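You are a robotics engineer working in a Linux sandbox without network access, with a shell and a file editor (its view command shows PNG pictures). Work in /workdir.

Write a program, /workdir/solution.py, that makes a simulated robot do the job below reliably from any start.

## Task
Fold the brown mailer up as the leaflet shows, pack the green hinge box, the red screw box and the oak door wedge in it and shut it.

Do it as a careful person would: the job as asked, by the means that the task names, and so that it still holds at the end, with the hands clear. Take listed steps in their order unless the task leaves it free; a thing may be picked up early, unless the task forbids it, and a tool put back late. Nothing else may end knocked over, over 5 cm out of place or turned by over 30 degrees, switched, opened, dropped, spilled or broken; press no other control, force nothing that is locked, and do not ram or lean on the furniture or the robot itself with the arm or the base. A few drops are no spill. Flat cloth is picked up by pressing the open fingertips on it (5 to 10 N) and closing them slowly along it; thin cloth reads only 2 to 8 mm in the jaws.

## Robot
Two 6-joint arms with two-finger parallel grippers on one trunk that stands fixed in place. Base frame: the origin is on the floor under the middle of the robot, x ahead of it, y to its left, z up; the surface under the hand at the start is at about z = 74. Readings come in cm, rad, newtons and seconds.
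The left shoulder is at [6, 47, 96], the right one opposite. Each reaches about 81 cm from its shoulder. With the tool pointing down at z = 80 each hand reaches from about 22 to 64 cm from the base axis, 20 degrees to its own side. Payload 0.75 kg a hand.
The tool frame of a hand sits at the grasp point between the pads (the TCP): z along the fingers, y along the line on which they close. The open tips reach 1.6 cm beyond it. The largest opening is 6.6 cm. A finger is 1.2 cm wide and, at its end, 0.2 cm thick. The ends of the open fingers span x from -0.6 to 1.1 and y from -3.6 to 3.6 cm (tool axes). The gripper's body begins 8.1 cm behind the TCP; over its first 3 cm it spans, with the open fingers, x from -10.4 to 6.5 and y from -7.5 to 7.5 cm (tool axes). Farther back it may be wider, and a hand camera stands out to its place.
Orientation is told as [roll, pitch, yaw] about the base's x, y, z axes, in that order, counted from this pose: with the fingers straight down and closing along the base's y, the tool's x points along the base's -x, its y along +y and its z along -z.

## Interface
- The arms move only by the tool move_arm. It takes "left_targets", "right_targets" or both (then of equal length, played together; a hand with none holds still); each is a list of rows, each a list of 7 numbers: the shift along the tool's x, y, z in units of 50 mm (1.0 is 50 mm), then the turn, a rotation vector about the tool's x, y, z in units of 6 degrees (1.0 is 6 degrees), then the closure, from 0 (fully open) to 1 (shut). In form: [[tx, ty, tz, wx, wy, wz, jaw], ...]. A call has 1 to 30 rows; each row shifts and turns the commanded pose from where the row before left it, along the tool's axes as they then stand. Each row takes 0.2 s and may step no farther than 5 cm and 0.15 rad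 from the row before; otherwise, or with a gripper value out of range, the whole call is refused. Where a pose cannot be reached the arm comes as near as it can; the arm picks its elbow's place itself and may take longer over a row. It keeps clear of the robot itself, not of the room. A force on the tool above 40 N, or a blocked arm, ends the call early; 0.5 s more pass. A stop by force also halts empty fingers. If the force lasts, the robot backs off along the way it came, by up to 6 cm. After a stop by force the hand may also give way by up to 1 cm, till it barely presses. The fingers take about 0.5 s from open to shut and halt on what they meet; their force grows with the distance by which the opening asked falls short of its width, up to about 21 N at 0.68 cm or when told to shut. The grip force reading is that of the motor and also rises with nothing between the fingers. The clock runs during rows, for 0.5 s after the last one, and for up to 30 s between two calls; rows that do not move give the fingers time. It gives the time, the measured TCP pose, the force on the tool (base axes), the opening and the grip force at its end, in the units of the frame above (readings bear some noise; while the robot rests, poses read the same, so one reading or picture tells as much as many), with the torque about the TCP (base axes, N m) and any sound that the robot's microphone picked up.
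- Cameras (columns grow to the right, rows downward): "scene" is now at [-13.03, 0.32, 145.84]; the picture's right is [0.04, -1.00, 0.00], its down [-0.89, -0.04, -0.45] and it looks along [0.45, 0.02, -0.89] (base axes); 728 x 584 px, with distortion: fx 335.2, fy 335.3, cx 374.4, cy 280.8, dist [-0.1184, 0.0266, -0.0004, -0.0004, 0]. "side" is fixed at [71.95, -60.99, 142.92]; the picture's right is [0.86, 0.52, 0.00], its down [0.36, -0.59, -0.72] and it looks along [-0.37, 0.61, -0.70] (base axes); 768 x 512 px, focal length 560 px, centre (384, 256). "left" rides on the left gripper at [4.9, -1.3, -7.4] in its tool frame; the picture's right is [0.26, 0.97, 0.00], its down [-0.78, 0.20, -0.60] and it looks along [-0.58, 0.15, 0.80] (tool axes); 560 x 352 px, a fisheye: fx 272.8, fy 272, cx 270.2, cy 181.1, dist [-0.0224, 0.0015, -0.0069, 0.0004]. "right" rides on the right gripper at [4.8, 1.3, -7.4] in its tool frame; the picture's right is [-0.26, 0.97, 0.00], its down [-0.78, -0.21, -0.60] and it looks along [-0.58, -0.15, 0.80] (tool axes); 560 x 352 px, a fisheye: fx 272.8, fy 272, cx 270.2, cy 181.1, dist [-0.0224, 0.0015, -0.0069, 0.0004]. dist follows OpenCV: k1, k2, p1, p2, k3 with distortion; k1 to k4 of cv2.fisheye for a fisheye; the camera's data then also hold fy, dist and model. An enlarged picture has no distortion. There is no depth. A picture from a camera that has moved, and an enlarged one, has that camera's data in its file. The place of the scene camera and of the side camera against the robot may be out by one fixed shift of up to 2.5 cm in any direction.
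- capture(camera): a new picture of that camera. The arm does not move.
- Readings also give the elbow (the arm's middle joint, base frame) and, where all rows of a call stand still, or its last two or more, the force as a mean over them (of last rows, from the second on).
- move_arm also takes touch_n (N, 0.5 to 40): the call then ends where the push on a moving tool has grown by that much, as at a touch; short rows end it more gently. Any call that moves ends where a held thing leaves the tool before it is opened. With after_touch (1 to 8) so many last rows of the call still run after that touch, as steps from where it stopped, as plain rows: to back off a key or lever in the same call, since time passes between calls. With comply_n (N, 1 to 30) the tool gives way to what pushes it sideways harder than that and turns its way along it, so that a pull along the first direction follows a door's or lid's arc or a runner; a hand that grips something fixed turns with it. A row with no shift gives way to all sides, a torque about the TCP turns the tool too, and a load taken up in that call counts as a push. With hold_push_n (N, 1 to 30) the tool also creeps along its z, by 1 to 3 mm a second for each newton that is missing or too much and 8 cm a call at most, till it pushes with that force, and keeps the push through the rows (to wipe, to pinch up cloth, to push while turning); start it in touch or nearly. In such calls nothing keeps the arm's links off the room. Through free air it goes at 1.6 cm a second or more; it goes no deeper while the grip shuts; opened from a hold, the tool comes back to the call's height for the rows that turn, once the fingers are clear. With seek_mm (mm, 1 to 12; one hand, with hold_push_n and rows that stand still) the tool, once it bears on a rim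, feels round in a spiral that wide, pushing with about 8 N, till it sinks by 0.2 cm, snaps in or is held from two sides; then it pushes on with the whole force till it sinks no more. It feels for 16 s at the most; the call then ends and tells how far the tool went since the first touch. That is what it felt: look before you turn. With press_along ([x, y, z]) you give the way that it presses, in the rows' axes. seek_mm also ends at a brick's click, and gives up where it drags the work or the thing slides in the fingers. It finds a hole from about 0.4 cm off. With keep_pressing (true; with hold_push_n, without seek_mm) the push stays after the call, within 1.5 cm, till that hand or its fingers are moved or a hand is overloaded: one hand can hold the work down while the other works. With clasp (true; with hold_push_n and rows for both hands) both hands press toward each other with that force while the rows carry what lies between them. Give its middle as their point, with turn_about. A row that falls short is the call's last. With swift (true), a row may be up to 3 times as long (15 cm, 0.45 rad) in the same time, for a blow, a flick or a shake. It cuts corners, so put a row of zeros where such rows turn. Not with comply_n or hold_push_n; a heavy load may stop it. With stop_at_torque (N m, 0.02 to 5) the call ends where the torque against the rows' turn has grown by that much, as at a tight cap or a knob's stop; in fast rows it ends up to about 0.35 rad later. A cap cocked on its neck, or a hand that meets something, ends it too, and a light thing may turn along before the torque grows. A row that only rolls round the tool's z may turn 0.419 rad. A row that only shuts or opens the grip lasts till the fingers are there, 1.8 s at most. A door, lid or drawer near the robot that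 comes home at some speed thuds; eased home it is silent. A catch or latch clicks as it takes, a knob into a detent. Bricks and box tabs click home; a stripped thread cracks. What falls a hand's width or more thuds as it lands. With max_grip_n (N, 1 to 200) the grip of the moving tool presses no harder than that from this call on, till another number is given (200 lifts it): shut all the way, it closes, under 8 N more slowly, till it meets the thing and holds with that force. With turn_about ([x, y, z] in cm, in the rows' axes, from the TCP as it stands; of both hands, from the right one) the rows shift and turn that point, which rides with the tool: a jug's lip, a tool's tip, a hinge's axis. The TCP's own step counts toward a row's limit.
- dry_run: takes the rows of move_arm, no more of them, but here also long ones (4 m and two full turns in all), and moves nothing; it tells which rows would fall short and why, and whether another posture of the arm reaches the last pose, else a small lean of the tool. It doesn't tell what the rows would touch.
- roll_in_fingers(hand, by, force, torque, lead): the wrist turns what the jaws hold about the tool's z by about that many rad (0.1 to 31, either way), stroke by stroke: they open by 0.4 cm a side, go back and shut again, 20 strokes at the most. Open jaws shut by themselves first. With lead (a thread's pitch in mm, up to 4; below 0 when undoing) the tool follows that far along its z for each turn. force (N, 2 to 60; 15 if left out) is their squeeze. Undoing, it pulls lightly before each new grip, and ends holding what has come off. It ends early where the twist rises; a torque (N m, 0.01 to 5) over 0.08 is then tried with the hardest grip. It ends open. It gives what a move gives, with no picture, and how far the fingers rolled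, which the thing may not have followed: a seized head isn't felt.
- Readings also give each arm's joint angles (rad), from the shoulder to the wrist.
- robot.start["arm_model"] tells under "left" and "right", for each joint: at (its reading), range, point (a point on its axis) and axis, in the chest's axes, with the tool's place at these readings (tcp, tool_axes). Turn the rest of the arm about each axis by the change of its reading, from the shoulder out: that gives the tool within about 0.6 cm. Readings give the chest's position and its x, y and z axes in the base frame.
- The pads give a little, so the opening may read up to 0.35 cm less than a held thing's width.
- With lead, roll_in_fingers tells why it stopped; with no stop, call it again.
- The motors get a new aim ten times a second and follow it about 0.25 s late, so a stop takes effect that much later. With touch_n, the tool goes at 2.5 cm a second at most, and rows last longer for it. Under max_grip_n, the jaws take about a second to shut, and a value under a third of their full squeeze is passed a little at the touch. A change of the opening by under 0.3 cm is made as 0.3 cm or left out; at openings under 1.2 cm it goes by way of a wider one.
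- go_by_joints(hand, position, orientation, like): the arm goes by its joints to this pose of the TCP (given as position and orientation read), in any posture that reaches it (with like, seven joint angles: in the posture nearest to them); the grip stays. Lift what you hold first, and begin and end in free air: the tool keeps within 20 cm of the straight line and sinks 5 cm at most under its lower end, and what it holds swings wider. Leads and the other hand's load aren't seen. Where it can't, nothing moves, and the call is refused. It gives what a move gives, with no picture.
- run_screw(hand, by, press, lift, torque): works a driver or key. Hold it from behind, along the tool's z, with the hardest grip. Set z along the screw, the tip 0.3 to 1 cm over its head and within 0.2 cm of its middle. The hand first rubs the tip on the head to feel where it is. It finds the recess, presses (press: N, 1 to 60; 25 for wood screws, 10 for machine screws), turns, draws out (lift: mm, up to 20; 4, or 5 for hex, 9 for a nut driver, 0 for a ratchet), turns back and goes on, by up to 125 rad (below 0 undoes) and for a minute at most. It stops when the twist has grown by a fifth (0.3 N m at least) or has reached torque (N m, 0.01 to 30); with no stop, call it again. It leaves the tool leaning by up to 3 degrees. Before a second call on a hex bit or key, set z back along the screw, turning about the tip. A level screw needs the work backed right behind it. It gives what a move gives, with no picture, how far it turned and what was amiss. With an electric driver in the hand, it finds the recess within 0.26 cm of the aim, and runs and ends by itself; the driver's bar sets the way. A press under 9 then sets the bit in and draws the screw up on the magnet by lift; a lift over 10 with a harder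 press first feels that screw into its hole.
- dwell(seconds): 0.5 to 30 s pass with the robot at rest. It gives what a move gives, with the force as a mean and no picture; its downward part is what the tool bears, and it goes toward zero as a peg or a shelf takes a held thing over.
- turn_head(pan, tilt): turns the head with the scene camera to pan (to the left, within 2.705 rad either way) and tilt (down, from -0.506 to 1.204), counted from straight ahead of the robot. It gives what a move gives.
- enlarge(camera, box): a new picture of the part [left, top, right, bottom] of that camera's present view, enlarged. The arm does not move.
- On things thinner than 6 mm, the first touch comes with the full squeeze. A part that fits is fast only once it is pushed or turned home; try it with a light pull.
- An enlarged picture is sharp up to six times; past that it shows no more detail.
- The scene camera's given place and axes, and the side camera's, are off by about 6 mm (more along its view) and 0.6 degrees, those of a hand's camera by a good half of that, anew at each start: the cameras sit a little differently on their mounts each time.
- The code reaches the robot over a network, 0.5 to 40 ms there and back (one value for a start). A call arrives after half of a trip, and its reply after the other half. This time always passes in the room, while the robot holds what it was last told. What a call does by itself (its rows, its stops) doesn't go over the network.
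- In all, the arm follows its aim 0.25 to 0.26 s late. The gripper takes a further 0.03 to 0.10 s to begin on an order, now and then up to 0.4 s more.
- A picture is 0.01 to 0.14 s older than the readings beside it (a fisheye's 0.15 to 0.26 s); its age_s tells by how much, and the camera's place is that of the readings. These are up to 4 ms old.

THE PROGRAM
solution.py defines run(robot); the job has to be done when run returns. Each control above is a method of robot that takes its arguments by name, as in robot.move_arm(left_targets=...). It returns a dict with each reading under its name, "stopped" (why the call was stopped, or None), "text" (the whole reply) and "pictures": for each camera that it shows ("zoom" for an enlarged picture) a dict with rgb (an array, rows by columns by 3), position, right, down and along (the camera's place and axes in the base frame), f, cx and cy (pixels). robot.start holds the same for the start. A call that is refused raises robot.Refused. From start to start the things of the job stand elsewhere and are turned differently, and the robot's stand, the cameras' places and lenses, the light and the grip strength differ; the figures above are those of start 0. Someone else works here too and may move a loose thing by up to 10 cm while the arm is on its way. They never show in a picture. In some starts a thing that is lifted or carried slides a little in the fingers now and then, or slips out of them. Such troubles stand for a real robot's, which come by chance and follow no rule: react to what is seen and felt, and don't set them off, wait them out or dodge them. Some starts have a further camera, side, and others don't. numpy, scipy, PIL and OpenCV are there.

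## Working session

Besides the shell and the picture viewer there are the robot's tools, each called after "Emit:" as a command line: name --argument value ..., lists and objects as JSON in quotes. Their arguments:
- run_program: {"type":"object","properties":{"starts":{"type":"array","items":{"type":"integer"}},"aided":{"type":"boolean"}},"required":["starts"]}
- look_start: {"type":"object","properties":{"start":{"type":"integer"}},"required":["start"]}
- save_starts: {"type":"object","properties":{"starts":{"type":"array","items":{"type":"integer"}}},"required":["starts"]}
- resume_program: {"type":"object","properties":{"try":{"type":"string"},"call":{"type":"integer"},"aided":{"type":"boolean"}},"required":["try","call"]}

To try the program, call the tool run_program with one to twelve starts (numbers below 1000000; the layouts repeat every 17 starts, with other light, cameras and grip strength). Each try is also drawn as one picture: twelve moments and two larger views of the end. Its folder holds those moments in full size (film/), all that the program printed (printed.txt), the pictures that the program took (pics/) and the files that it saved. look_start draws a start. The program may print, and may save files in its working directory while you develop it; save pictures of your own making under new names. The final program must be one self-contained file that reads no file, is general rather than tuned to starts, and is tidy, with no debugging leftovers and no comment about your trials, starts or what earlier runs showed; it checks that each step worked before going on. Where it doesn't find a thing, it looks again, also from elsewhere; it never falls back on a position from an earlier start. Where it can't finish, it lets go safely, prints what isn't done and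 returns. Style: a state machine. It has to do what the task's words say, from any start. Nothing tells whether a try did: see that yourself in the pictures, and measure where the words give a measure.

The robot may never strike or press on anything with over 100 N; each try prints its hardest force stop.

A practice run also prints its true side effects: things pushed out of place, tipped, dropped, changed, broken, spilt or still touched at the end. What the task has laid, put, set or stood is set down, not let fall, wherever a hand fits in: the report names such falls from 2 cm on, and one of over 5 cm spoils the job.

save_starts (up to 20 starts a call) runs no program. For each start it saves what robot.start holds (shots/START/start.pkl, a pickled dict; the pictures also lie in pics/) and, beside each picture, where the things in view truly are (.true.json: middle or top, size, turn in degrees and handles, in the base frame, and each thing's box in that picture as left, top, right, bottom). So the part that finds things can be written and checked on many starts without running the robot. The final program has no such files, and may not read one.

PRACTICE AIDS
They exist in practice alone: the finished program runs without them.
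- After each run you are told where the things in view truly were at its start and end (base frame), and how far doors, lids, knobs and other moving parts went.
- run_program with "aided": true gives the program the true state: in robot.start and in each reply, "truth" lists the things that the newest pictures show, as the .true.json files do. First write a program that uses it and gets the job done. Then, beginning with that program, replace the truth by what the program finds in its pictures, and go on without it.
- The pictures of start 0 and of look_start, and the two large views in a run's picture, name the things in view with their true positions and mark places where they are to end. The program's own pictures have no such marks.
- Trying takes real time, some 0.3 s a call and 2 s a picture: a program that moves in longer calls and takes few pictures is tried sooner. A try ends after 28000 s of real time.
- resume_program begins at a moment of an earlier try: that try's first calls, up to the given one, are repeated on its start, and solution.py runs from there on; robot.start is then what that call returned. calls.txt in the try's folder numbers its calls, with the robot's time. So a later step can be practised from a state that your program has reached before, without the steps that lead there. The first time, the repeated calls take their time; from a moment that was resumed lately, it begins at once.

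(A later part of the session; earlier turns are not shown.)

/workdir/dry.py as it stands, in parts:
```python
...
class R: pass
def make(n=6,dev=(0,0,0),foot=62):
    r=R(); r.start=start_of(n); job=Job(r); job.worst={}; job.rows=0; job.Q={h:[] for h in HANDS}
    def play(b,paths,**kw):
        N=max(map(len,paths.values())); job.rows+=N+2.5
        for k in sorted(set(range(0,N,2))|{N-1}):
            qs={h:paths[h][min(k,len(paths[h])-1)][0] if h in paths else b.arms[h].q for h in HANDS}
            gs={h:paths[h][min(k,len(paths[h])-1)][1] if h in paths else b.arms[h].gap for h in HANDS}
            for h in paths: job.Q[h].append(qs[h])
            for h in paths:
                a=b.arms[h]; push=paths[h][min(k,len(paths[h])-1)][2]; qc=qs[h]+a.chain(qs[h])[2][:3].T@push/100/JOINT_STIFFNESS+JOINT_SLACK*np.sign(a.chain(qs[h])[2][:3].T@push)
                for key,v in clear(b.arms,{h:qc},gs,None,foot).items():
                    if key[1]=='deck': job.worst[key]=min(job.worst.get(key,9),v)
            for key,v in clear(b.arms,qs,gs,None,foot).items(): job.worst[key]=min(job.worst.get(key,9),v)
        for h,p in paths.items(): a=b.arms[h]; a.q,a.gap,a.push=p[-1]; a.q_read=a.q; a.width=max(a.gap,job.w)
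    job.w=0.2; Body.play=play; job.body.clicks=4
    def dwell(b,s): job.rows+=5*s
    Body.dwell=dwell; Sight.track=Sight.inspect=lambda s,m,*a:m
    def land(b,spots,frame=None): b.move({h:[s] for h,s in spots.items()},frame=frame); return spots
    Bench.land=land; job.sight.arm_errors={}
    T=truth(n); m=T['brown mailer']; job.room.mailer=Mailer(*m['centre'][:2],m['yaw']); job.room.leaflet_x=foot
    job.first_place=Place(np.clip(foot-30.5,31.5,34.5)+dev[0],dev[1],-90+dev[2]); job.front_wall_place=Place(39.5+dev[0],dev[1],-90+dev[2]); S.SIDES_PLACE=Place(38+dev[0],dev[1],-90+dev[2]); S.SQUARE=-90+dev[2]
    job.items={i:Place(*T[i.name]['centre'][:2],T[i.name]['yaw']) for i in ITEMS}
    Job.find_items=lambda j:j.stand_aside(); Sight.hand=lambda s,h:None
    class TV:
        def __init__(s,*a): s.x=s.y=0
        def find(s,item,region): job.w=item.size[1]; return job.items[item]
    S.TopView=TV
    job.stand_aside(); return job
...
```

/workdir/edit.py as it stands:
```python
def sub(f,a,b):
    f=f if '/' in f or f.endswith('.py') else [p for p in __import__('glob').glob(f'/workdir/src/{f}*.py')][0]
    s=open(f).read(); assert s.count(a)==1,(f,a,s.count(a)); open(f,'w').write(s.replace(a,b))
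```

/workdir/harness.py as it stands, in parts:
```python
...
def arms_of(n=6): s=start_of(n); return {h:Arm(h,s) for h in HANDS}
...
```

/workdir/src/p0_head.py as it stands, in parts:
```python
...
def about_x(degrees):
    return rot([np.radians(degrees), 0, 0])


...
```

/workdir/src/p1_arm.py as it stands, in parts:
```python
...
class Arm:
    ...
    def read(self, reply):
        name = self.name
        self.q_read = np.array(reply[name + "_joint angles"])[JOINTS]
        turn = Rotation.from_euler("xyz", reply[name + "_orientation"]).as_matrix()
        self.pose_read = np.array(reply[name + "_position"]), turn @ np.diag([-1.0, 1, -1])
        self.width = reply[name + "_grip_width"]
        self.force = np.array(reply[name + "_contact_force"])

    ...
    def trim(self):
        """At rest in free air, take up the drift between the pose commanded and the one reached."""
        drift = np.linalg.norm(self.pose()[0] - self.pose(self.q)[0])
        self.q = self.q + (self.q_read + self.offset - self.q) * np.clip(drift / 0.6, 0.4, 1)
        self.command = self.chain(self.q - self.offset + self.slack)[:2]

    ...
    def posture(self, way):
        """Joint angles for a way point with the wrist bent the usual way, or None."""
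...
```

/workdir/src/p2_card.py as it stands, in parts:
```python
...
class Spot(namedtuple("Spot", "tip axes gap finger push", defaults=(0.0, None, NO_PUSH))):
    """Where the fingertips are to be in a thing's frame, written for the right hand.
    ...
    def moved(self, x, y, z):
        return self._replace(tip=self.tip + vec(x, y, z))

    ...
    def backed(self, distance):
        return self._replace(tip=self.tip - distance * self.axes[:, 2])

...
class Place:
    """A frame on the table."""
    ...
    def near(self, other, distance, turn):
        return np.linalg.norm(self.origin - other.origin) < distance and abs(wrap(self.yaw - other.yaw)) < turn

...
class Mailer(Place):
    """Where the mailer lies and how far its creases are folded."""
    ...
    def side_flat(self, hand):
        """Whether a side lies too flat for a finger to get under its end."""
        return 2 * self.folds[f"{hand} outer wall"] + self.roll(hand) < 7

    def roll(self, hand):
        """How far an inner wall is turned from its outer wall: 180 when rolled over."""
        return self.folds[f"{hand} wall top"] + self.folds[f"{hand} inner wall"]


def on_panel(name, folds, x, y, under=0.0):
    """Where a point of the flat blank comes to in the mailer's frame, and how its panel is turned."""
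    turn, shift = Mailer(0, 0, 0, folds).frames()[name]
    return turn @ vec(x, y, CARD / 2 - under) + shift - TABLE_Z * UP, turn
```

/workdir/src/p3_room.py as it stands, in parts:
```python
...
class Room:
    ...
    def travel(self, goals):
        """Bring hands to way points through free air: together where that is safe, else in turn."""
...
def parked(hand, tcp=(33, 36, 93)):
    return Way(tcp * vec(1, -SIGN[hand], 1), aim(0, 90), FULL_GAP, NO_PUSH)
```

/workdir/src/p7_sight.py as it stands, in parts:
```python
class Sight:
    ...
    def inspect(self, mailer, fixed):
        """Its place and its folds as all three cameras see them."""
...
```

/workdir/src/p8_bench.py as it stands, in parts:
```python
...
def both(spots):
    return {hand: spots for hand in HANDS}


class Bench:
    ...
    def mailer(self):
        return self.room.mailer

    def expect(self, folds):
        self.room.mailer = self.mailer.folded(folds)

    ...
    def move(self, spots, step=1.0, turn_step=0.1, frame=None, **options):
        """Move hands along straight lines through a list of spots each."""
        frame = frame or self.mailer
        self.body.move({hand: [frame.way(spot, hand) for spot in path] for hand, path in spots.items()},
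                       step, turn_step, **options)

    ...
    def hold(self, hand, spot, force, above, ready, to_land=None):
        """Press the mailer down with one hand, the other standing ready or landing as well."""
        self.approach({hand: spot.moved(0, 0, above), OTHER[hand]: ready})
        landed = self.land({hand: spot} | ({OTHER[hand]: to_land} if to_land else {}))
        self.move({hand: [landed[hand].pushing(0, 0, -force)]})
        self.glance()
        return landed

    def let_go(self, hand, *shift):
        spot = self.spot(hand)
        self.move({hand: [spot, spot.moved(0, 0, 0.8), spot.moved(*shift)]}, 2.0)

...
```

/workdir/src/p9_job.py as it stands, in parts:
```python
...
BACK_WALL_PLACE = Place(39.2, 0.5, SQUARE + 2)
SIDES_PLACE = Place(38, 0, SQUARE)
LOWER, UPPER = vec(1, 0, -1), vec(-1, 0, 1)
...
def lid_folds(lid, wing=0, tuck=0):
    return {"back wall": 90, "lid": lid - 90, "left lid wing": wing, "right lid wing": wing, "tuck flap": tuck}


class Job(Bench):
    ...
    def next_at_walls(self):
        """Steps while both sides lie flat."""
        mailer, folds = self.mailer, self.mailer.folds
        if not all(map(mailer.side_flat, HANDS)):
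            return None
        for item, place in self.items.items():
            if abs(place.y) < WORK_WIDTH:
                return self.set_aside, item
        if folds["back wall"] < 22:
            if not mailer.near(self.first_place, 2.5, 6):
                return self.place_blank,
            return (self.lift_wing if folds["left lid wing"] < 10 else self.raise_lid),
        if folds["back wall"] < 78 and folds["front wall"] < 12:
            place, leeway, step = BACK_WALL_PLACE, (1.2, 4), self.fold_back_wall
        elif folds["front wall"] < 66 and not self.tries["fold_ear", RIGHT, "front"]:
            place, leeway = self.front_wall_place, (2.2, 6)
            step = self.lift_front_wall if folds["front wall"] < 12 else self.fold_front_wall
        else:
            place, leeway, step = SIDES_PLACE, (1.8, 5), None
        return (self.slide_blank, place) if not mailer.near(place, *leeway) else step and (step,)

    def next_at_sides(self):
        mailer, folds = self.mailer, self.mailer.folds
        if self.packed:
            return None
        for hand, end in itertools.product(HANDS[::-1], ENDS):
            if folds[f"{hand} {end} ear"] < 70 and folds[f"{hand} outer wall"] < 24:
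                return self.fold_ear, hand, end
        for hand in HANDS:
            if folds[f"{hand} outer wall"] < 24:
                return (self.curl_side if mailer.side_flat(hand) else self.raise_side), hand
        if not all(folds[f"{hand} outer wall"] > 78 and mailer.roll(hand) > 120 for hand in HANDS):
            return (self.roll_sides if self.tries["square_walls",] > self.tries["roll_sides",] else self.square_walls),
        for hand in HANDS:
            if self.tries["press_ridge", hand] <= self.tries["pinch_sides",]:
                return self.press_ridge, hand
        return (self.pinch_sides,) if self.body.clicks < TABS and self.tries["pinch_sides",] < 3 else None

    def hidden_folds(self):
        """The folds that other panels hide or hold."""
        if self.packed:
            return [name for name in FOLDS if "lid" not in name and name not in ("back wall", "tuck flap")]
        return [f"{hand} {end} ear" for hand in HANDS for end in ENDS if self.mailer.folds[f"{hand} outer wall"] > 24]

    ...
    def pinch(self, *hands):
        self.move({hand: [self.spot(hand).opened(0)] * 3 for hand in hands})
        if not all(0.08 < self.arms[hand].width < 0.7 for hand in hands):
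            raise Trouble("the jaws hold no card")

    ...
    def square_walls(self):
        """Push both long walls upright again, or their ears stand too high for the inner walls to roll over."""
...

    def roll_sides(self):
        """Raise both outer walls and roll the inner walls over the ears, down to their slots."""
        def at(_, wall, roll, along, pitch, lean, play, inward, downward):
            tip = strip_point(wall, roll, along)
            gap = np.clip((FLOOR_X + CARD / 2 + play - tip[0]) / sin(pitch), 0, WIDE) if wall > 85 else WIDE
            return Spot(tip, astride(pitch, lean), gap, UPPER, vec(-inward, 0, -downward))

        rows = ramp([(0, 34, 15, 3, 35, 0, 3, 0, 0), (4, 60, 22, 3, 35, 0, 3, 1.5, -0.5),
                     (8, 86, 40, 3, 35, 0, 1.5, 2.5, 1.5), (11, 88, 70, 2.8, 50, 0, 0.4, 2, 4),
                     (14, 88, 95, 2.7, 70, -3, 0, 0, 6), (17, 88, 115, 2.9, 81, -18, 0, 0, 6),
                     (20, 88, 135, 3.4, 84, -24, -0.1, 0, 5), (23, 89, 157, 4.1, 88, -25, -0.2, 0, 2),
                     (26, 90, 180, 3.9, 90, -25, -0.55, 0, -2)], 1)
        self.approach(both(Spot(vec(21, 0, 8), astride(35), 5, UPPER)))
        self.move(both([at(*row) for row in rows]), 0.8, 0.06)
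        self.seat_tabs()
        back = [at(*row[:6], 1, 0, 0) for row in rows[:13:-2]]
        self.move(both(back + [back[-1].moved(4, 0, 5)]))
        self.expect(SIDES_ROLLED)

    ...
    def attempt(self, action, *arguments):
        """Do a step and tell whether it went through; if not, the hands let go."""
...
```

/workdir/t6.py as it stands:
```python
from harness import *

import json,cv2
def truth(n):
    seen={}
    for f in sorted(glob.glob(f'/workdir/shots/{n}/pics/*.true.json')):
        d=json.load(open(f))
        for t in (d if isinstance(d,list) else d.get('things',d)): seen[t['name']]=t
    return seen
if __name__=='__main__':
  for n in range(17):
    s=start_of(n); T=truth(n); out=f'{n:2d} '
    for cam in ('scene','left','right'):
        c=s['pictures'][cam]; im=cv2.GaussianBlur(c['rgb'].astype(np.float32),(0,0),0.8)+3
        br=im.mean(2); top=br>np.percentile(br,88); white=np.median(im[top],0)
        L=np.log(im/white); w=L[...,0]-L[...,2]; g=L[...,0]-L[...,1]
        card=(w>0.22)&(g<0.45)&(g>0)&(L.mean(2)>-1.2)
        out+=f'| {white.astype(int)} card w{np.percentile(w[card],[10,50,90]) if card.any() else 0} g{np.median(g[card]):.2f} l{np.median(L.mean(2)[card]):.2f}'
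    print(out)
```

```bash
cd /workdir && sed -n 285,302p src/p9_job.py; cat t28.py
```

```text
    def square_walls(self):
        """Push both long walls upright again, or their ears stand too high for the inner walls to roll over."""
        def back(angle, force=0):
            tip, _ = on_panel("lid", {"back wall": angle, "lid": self.mailer.folds["lid"]}, 5.5, LID_Y + 3, 0.45)
            return Spot(tip, aim(202, 25), push=FRONT * force)

        def front(angle, force=0):
            tip, _ = on_panel("front wall", {"front wall": angle}, 6, -FLOOR_Y - 5.2, 0.3)
            return Spot(tip, aim(125, 42), push=-FRONT * force)

        behind = back(self.mailer.folds["back wall"] - 12)
        self.hold(RIGHT, Spot(vec(0, -1, CARD), aim(-90, 100), 4), 14, 8.5, behind.moved(11, 0, 2))
        self.move({LEFT: [behind, back(90, 1), back(100, 2.5)]})
        self.body.dwell(4)
        self.move({LEFT: [back(90), back(68), back(68).moved(11, 1, 2)]})
        self.expect({"back wall": 88, "lid": max(-9, self.mailer.folds["lid"])})
        self.travel({LEFT: front(60).backed(1.5)})
        self.move({LEFT: [front(85, 1), front(99, 3)]})
from harness import *
folds={'back wall':84,'front wall':86,'lid':-22}|{f'{h} {e} ear':90 for h in HANDS for e in ('front','back')}
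sprung={f'left {k}':v for k,v in (('outer wall',52),('wall top',35),('inner wall',55))}
def back(angle,az,pitch,X,r):
    tip,_=on_panel("back wall",{"back wall":angle},X,FLOOR_Y+r,0.45); return Spot(tip,aim(az,pitch))
for az,pitch,X,r in ((202,22,6,5.4),(202,17,7.5,5),(208,17,7.5,5),(208,17,8,4.6),(198,17,8,4.6)):
  for x,yaw,f in ((41,-95,{}),(38,-90,sprung)):
    for a,la in ((68,84),(84,86),(102,100)):
        M=Mailer(x,0,yaw,folds|{'back wall':la}|f); s=back(a,az,pitch,X,r)
        q=arms_of()['left'].posture(M.way(s,'left'))
        print(f'{az} {pitch} {X} x{x} a{a}:','NONE' if q is None else report(clear(arms_of(),{'left':q},{'left':0},M),1.0)+f' q2={q[2]:.2f}',end=' | ')
    print()
```

```bash
cd /workdir && export OMP_NUM_THREADS=1 && python3 - <<'E'
from edit import sub
s=open('src/p9_job.py').read()
a=s.index('    def square_walls(self):'); b=s.index('    def roll_sides(self):')
s=s[:a]+'''    def square_walls(self):
        """Push both long walls upright again, or their ears stand too high for the inner walls to roll over."""
        def back(angle, force=0):
            tip, _ = on_panel("back wall", {"back wall": angle}, 7.8, FLOOR_Y + 4.7, 0.45)
            return Spot(tip, aim(198, 17), push=FRONT * force)

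        def front(angle, force=0):
            tip, _ = on_panel("front wall", {"front wall": angle}, 7, -FLOOR_Y - 5.2, 0.3)
            return Spot(tip, aim(136, 48), push=-FRONT * force)

        behind = back(min(self.mailer.folds["back wall"], 82) - 14)
        self.hold(RIGHT, Spot(vec(0, -1, CARD), aim(-90, 100), 4), 14, 8.5, behind.moved(9, 1, 1))
        self.move({LEFT: [behind, back(88, 1), back(101, 3.5)]})
        self.body.dwell(4)
        self.move({LEFT: [back(88), back(70), back(70).moved(9, 1, 1)]})
        self.expect({"back wall": 88})
        self.travel({LEFT: front(60).backed(1.5)})
        self.move({LEFT: [front(85, 1), front(99, 3)]})
        self.body.dwell(4)
        self.move({LEFT: [front(85), front(60).backed(1.5)]})
        self.let_go(RIGHT, 0, 0, 8.5)
        self.expect({"front wall": 89})

'''+s[b:]
open('src/p9_job.py','w').write(s)
sub('p9','''        for hand in HANDS:
            if folds[f"{hand} outer wall"] < 24:
                return (self.curl_side if mailer.side_flat(hand) else self.raise_side), hand
        if not all(folds[f"{hand} outer wall"] > 78 and mailer.roll(hand) > 120 for hand in HANDS):
            return (self.roll_sides if self.tries["square_walls",] > self.tries["roll_sides",] else self.square_walls),
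''','''        if not all(folds[f"{hand} outer wall"] > 78 and mailer.roll(hand) > 120 for hand in HANDS):
            leaning = min(folds["front wall"], folds["back wall"]) < 83
            if self.tries["square_walls",] <= self.tries["roll_sides",] + leaning:
                return self.square_walls,
            for hand in HANDS:
                if folds[f"{hand} outer wall"] < 24:
                    return (self.curl_side if mailer.side_flat(hand) else self.raise_side), hand
            return self.roll_sides,
''')
sub('p9','SIDES_PLACE = Place(38, 0, SQUARE)','SIDES_PLACE = Place(38.4, 0, SQUARE)')
sub('p9','place, leeway, step = SIDES_PLACE, (1.8, 5), None','place, leeway, step = SIDES_PLACE, (1.6, 5), None')
E
sed -i 's/S.SIDES_PLACE=Place(38+/S.SIDES_PLACE=Place(38.4+/' dry.py
python3 dry.py 6; for d in "1.6 0 -5" "-1.6 0 5" "1.6 0 5" "-1.6 0 -5"; do echo == $d; python3 dry.py 6 $d; done
```

```text
set_aside oak door wedge 19s cpu1.4 q4min 0.89  
set_aside red screw box 22s cpu1.6 q4min 0.78  
place_blank 12s cpu0.7 q4min 0.61  
lift_wing 22s cpu1.1 q4min 0.63 l.rail/right arm=0.6 
raise_lid 45s cpu1.7 q4min 0.77 r.cube/deck=0.2 
slide_blank  10s cpu0.7 q4min 0.55  
fold_back_wall 36s cpu1.6 q4min 0.67  
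lift_front_wall 21s cpu1.1 q4min 0.69  
fold_front_wall 29s cpu1.1 q4min 0.50  
fold_ear right front 28s cpu0.9 q4min 0.72  
fold_ear right back 26s cpu0.9 q4min 0.72  
fold_ear left front 28s cpu1.2 q4min 0.70  
fold_ear left back 27s cpu0.9 q4min 0.77  
square_walls 44s cpu1.7 q4min 0.16 l.finger/right arm=0.6 
curl_side left 24s cpu1.0 q4min 0.53  
raise_side left 29s cpu1.0 q4min 0.66  
curl_side right 23s cpu1.1 q4min 0.59  
raise_side right 29s cpu1.1 q4min 0.72  
roll_sides 28s cpu1.5 q4min 0.57  
press_ridge left 8s cpu0.4 q4min 0.97  
press_ridge right 8s cpu0.4 q4min 0.97  
pack green hinge box 28s cpu2.3 q4min 0.67  
pack oak door wedge 29s cpu2.2 q4min 0.78  
pack red screw box 28s cpu2.2 q4min 0.78  
TROUBLE the left arm has no posture for the next step [476]
== 1.6 0 -5
lift_wing 22s cpu0.9 q4min 0.60 l.rail/right arm=0.6 
square_walls 7s cpu0.5 q4min 0.96  TROUBLE the left hand cannot reach [50.  8. 79.] [300]
TROUBLE the left hand cannot reach [50.  8. 79.] [300]
== -1.6 0 5
place_blank 13s cpu0.6 q4min 0.62 l.d405/right arm=-0.3 
lift_wing 22s cpu0.9 q4min 0.65 l.rail/right arm=0.6 
raise_lid 43s cpu1.5 q4min 0.70 r.cube/deck=-1.6 r.motor/deck=0.2 
fold_ear left front 28s cpu0.9 q4min 0.67 l.rail/deck=-0.2 
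square_walls 42s cpu1.8 q4min 0.29 l.cube/deck=-0.3 l.finger/right arm=0.6 
TROUBLE the right arm has no posture for the next step [476]
== 1.6 0 5
lift_wing 22s cpu0.9 q4min 0.75 l.rail/right arm=0.6 
square_walls 44s cpu1.7 q4min 0.16 l.finger/right arm=0.6 
TROUBLE the left arm has no posture for the next step [476]
== -1.6 0 -5
lift_wing 22s cpu0.8 q4min 0.52 l.rail/right arm=0.6 
raise_lid 45s cpu1.5 q4min 0.81 r.cube/deck=-1.2 r.motor/deck=0.4 
square_walls 42s cpu1.7 q4min 0.19 l.finger/right arm=0.6 
TROUBLE the left arm has no posture for the next step [476]
```

```bash
cd /workdir && export OMP_NUM_THREADS=1 && cat > t29.py <<'E'
from harness import *
A=arms_of()
def at(lid, wing, least, gap=0, out=0):
    tip, _ = on_panel("right lid wing", lid_folds(lid, wing), WING_X + 2.8, LID_Y + 7.2, out)
    _, turn = on_panel("right lid wing", lid_folds(max(lid,least), wing), 0,0)
    return Spot(tip, turn @ aim(258, 0, 90), gap)
for least in (78,84,90):
  for x,yaw in ((38,-90),(39,-94),(40,-95),(41,-95)):
    print(least,x,yaw,end=': ')
    for lid in (58,66,82):
        M=Mailer(x,0,yaw); qs=[A[h].posture(M.way(at(lid,0,least).backed(b),h)) for h in HANDS for b in (0,4.5)]
        print(lid,['--' if q is None else '%.2f'%q[2] for q in qs],end=' ')
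    print()
def back(angle,az,pitch,X,r):
    tip,_=on_panel("back wall",{"back wall":angle},X,FLOOR_Y+r,0.45); return Spot(tip,aim(az,pitch))
for az,pitch in((198,17),(194,17),(194,22)):
  for x,yaw in ((38,-90),(39,-94),(40,-95),(41,-95)):
    M=Mailer(x,0,yaw); qs=[A['left'].posture(M.way(s,'left')) for s in (back(68,az,pitch,7.8,4.7),back(68,az,pitch,7.8,4.7).moved(9,1,1),back(68,az,pitch,7.8,4.7).moved(9,0,0),back(101,az,pitch,7.8,4.7))]
    print(az,pitch,x,yaw,['--' if q is None else '%.2f/%.2f'%(q[2],q[4]) for q in qs])
print(A['left'].limits)
E
python3 t29.py
```

```text
78 38 -90: 58 ['0.92', '0.79', '0.92', '0.80'] 66 ['0.98', '0.86', '0.98', '0.86'] 82 ['1.17', '1.09', '1.17', '1.09'] 
78 39 -94: 58 ['0.67', '0.43', '0.98', '0.87'] 66 ['0.76', '0.57', '1.03', '0.92'] 82 ['1.02', '0.91', '1.20', '1.13'] 
78 40 -95: 58 ['0.46', '--', '0.94', '0.82'] 66 ['0.60', '0.10', '0.99', '0.88'] 82 ['0.92', '0.80', '1.17', '1.09'] 
78 41 -95: 58 ['--', '--', '0.86', '0.73'] 66 ['0.42', '--', '0.91', '0.79'] 82 ['0.84', '0.70', '1.11', '1.03'] 
84 38 -90: 58 ['1.06', '0.99', '1.07', '0.99'] 66 ['1.11', '1.03', '1.11', '1.04'] 82 ['1.21', '1.14', '1.21', '1.14'] 
84 39 -94: 58 ['0.88', '0.77', '1.11', '1.04'] 66 ['0.94', '0.84', '1.15', '1.08'] 82 ['1.06', '0.97', '1.24', '1.17'] 
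84 40 -95: 58 ['0.75', '0.62', '1.07', '1.00'] 66 ['0.83', '0.71', '1.11', '1.04'] 82 ['0.97', '0.87', '1.21', '1.14'] 
84 41 -95: 58 ['0.65', '0.47', '1.01', '0.93'] 66 ['0.74', '0.59', '1.05', '0.98'] 82 ['0.90', '0.79', '1.15', '1.08'] 
90 38 -90: 58 ['1.19', '1.15', '1.19', '1.15'] 66 ['1.23', '1.19', '1.23', '1.19'] 82 ['1.32', '1.27', '1.32', '1.27'] 
90 39 -94: 58 ['1.04', '0.99', '1.22', '1.18'] 66 ['1.09', '1.04', '1.26', '1.22'] 82 ['1.19', '1.14', '1.34', '1.30'] 
90 40 -95: 58 ['0.94', '0.89', '1.19', '1.15'] 66 ['1.00', '0.94', '1.23', '1.19'] 82 ['1.12', '1.06', '1.31', '1.27'] 
90 41 -95: 58 ['0.87', '0.80', '1.13', '1.09'] 66 ['0.93', '0.87', '1.17', '1.13'] 82 ['1.06', '1.00', '1.26', '1.22'] 
198 17 38 -90 ['1.31/1.30', '1.43/1.41', '1.47/1.40', '1.45/1.28']
198 17 39 -94 ['1.10/1.38', '1.20/1.49', '1.25/1.48', '1.28/1.35']
198 17 40 -95 ['0.99/1.41', '1.09/1.53', '1.14/1.51', '1.18/1.38']
198 17 41 -95 ['--', '1.01/1.55', '1.07/1.53', '1.12/1.39']
194 17 38 -90 ['1.39/1.25', '1.50/1.36', '1.54/1.35', '1.53/1.23']
194 17 39 -94 ['1.20/1.31', '1.29/1.43', '1.34/1.42', '1.37/1.29']
194 17 40 -95 ['1.10/1.34', '1.19/1.46', '1.24/1.45', '1.28/1.31']
194 17 41 -95 ['1.03/1.35', '1.12/1.48', '1.17/1.46', '1.22/1.32']
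194 22 38 -90 ['1.41/1.18', '1.52/1.29', '1.56/1.28', '1.54/1.16']
194 22 39 -94 ['1.22/1.25', '1.32/1.37', '1.37/1.35', '1.38/1.22']
194 22 40 -95 ['1.12/1.29', '1.21/1.40', '1.27/1.39', '1.30/1.25']
194 22 41 -95 ['1.05/1.30', '1.15/1.42', '1.20/1.40', '1.24/1.27']
[[-3.05  3.05]
 [-1.82  1.22]
 [ 0.03  3.11]
 [-3.05  3.05]
 [-1.83  2.2 ]
 [-3.05  3.05]]
```

```bash
cd /workdir && export OMP_NUM_THREADS=1 && python3 - <<'E'
from edit import sub
sub('p9','7.8, FLOOR_Y + 4.7, 0.45)\n            return Spot(tip, aim(198, 17)','7.8, FLOOR_Y + 4.6, 0.45)\n            return Spot(tip, aim(196, 19)')
sub('p9','SIDES_PLACE = Place(38.4, 0, SQUARE)','SIDES_PLACE = Place(38.3, 0, SQUARE)')
sub('p9','place, leeway, step = SIDES_PLACE, (1.6, 5), None','place, leeway, step = SIDES_PLACE, (1.4, 4.5), None')
sub('p9','''            tip, turn = on_panel("right lid wing", lid_folds(lid, wing), WING_X + 2.8, LID_Y + 7.2, out)
            return Spot(tip, turn @ aim(258, 0, 90), gap)
''','''            tip, turn = on_panel("right lid wing", lid_folds(lid, wing), WING_X + 2.8, LID_Y + 7.2, out)
            return Spot(tip, about_x(max(0, 86 - lid)) @ turn @ aim(258, 0, 90), gap)
''')
sub('p9','''        self.move({hand: [at(lid, wings[hand], 4)] for hand in HANDS}, 1.2)
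        self.pinch(*HANDS)
        self.move({hand: [at(lid, wing) for wing in np.linspace(wings[hand], 92, 8)]
                   + [at(angle, 92) for angle in np.linspace(lid, 122, 6)] for hand in HANDS}, 1.0, 0.08)
''','''        upright = max(lid, 86)
        self.move({hand: [at(lid, wings[hand], 4), at(upright, wings[hand], 1.5)] for hand in HANDS}, 1.0)
        self.pinch(*HANDS)
        self.move({hand: [at(upright, wing) for wing in np.linspace(wings[hand], 92, 8)]
                   + [at(angle, 92) for angle in np.linspace(upright, 122, 6)] for hand in HANDS}, 1.0, 0.08)
''')
sub('p8','''        self.travel(both(WATCH), Place(np.clip(self.mailer.x, 33, 44), np.clip(self.mailer.y, -8, 8), SQUARE))
        self.body.dwell(0.5)
        for arm in self.arms.values():
            arm.trim()
        self.room.mailer = self.sight.inspect(self.mailer, self.hidden_folds())
''','''        for _ in range(3):
            before = self.mailer
            self.travel(both(WATCH), Place(np.clip(before.x, 33, 44), np.clip(before.y, -8, 8), SQUARE))
            self.body.dwell(0.5)
            for arm in self.arms.values():
                arm.trim()
            self.room.mailer = self.sight.inspect(before, self.hidden_folds())
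            if self.mailer.near(before, 2.5, 10):
                break

    def stand_aside(self):
        self.room.travel({hand: parked(hand, (28, 46, 97)) for hand in HANDS})

    def search(self):
        """Clear the view and look all over the table for the mailer."""
        self.stand_aside()
        self.room.mailer = self.sight.search(self.mailer)
        self.inspect()
''')
sub('p9','''    def stand_aside(self):
        self.room.travel({hand: parked(hand, (28, 46, 97)) for hand in HANDS})

''','')
sub('p9','any(self.attempt(self.inspect) for _ in range(4))','any(map(self.attempt, (self.inspect, self.search) * 2))')
E
sed -i 's/S.SIDES_PLACE=Place(38.4+/S.SIDES_PLACE=Place(38.3+/' dry.py
python3 dry.py 6 | tail -16; for d in "1.4 0 -4.5" "-1.4 0 4.5" ; do echo == $d; python3 dry.py 6 $d; done; cat src/p4b_folds.py
```

```text
fold_ear left back 27s cpu0.7 q4min 0.77  
square_walls 42s cpu1.4 q4min 0.16 l.finger/right arm=0.6 
curl_side left 24s cpu0.8 q4min 0.53  
raise_side left 29s cpu0.8 q4min 0.66  
curl_side right 23s cpu0.9 q4min 0.59  
raise_side right 29s cpu0.9 q4min 0.72  
roll_sides 28s cpu1.2 q4min 0.57  
press_ridge left 8s cpu0.3 q4min 0.97  
press_ridge right 8s cpu0.4 q4min 0.97  
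pack green hinge box 28s cpu1.9 q4min 0.67  
pack oak door wedge 29s cpu1.7 q4min 0.78  
pack red screw box 28s cpu1.8 q4min 0.78  
fold_wings 30s cpu1.1 q4min 0.80  
crease_tuck_flap 31s cpu1.0 q4min 0.73  
tuck_in 20s cpu0.8 q4min 0.73  
press_lid 23s cpu0.7 q4min 0.73  
== 1.4 0 -4.5
lift_wing 22s cpu0.7 q4min 0.60 l.rail/right arm=0.6 
square_walls 44s cpu1.5 q4min 0.11 l.finger/right arm=0.6 
== -1.4 0 4.5
place_blank 12s cpu0.5 q4min 0.62 l.d405/right arm=-0.2 
lift_wing 22s cpu0.6 q4min 0.65 l.rail/right arm=0.6 
raise_lid 44s cpu1.3 q4min 0.71 r.cube/deck=-1.3 r.motor/deck=0.4 
fold_ear left front 28s cpu0.8 q4min 0.67 l.rail/deck=0.1 
square_walls 41s cpu1.5 q4min 0.27 l.cube/deck=-0.1 l.finger/right arm=0.6 
# --------------------------------------------------------------------------
# Seeing how the mailer is folded
# --------------------------------------------------------------------------

CELL = 0.4          # the size of the cells in which pictures are judged
BEARINGS = 6        # how many directions of an edge are told apart
FLAT_CORNER, FLAT_SCALE = vec(-24, -13), 10


def line_marks():
    """Points on the cut edges and the creases, and points a little further along them."""
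    marks, ways = rim_marks(0.38, False)
    keep = np.ones(len(ways), bool)
    for panel in list(PANELS.values())[1:]:
        on_crease = np.linalg.norm(np.cross(marks.points - panel.point, panel.axis), axis=1) < 0.05
        keep &= ~(on_crease & (marks.panels == list(PANELS).index(panel.parent)))
    return (Marks((marks.points + ahead * ways)[keep], marks.panels[keep]) for ahead in (0, 0.1))


def flat_map():
    """The number of the panel at each point of the flat blank."""
    numbers = np.full((43 * FLAT_SCALE, 48 * FLAT_SCALE), 255, np.uint8)
    for k, panel in enumerate(PANELS.values()):
        cv2.fillPoly(numbers, [((panel.outline[:, :2] - FLAT_CORNER) * FLAT_SCALE).astype(np.int32)], k)
    return numbers


LINES, LINES_AHEAD = line_marks()
FLAT_MAP = flat_map()


def in_sight(points, eye, mailer):
    """Which points no panel hides from an eye."""
    turns, shifts = mailer.placing
    flat = (np.vstack([points, eye]) - shifts[:, None]) @ turns - vec(*FLAT_CORNER, CARD / 2)
    panel, point = np.nonzero(flat[:, :-1, 2] * np.sign(flat[:, -1:, 2]) < -0.1)
    far, near = flat[panel, point], flat[panel, -1]
    crossing = (far + (near - far) * (far[:, 2] / (far[:, 2] - near[:, 2]))[:, None])[:, :2] * FLAT_SCALE
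    x, y = np.clip(crossing, 0, np.subtract(FLAT_MAP.shape[::-1], 1)).astype(int).T
    return np.bincount(point[FLAT_MAP[y, x] == panel], minlength=len(points)) == 0


class View(Match):
    """A picture of the mailer that also shows its edges where card lies before card."""

    def __init__(self, camera, mailer):
        super().__init__(camera.picture, CELL * camera.picture["f"] / np.linalg.norm(camera.place - mailer.origin - 3 * UP))
        self.camera = camera
        rows, columns = self.evidence.shape
        light = cv2.resize(self.light, (3 * columns, 3 * rows), interpolation=cv2.INTER_AREA)
        dx, dy = (cv2.Sobel(light, -1, *order) / 8 for order in ((1, 0), (0, 1)))
        self.lines = []
        for angle in np.arange(BEARINGS) * 180 / BEARINGS:
            across = np.abs(dy * cos(angle) - dx * sin(angle)) - 0.7 * np.abs(dx * cos(angle) + dy * sin(angle))
            self.lines.append(cv2.dilate(np.clip(across / 0.05, 0, 1), np.ones((3, 3)))[1::3, 1::3])
        self.lines = np.array(self.lines) - 0.4

    def outline(self, mailer):
        """Cells with an edge less cells without one, where the mailer's edges should show."""
        points = LINES.placed(mailer)
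        seen = in_sight(points, self.camera.place, mailer)
        here, ahead = self.camera.project(points[seen]), self.camera.project(LINES_AHEAD.placed(mailer)[seen])
        bearing = np.round(np.arctan2(*(ahead - here).T[::-1]) / np.pi * BEARINGS) % BEARINGS
        cells = np.c_[bearing, (here[:, ::-1] + 0.5) // self.shrink].astype(int)
        cells = cells[((cells >= 0) & (cells < self.lines.shape)).all(1)]
        return self.lines.ravel()[np.unique(np.ravel_multi_index(cells.T, self.lines.shape))].sum()

    def score(self, mailer):
        return self.overlap(self.camera, mailer) + 2 * self.outline(mailer)


# The folds that are searched together, and the angles tried for each; a side's two upper creases bend alike.
SEARCHES = [{"back wall": range(0, 101, 12), "lid": range(-24, 97, 12)}, {"front wall": range(0, 101, 10)},
            *({f"{hand} outer wall": range(0, 91, 15), f"{hand} inner wall": range(0, 91, 10)} for hand in HANDS),
            *({f"{hand} {panel}": range(-40, 141, 10)} for hand in HANDS for panel in ("front ear", "back ear", "lid wing")),
            {"tuck flap": range(-20, 121, 10)}]
FOLDS = [name for search in SEARCHES for name in search]
STEPS = np.diag([0.5, 0.5, 2] + [6.0] * len(FOLDS))


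def mailer_of(x):
    folds = dict(zip(FOLDS, x[3:]))
    return Mailer(*x[:3], folds | {f"{hand} wall top": folds[f"{hand} inner wall"] for hand in HANDS})


def unknowns_of(mailer):
    folds = mailer.folds | {f"{hand} inner wall": mailer.roll(hand) / 2 for hand in HANDS}
    return vec(mailer.x, mailer.y, mailer.yaw, *(folds[name] for name in FOLDS))


def polish(views, x, looseness):
    """Unknowns brought onto the edges of the silhouette, the folds being more or less loose."""
    models = {view: lambda trial, view=view: (view.camera, mailer_of(trial)) for view in views}
    return refine(models, x, STEPS.diagonal() * np.r_[1, 1, 1, looseness], (12, 7, 4))[0]


def fit_place(view, mailer):
    """The mailer moved to where a view shows it."""
    x = climb(lambda trial: view.score(mailer_of(trial)), unknowns_of(mailer), STEPS[:3] * 8, 4)
    return mailer.moved_to(Place(*polish([view], x, np.full(len(FOLDS), 0.15))[:3]))


def fit_mailer(views, expected, fixed):
    """The mailer that best explains some views; fixed folds, and those they don't show, stay as expected."""
    def score(trial):
        mailer = mailer_of(trial)
        return sum(view.score(mailer) for view in views) - 1.2 * np.minimum(np.abs(trial - guess)[3:], 40).sum()

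    guess, free = unknowns_of(expected), ~np.isin(FOLDS, fixed)
    x = climb(score, guess, STEPS[:3] * 8)
    for _ in range(3):
        start = x
        for search in SEARCHES:
            names = [name for name in search if name not in fixed]
            angles = list(itertools.product(*(search[name] for name in names)))
            trials = np.tile(x, (len(angles), 1))
            trials[:, [3 + FOLDS.index(name) for name in names]] = angles
            x = max(x, *trials, key=score)
        x = climb(score, x, STEPS[np.r_[True, True, True, free]], 1)
        fine = polish(views, x, np.where(free, 1, 0.001))
        x = fine if score(fine) > score(x) - 300 else x
        as_expected = np.abs(x - start)[3:].max() < 13 and np.abs(x - guess)[:2].max() < 0.7
        if as_expected or score(x) < score(start) + 50:
            break
    return mailer_of(x)
```

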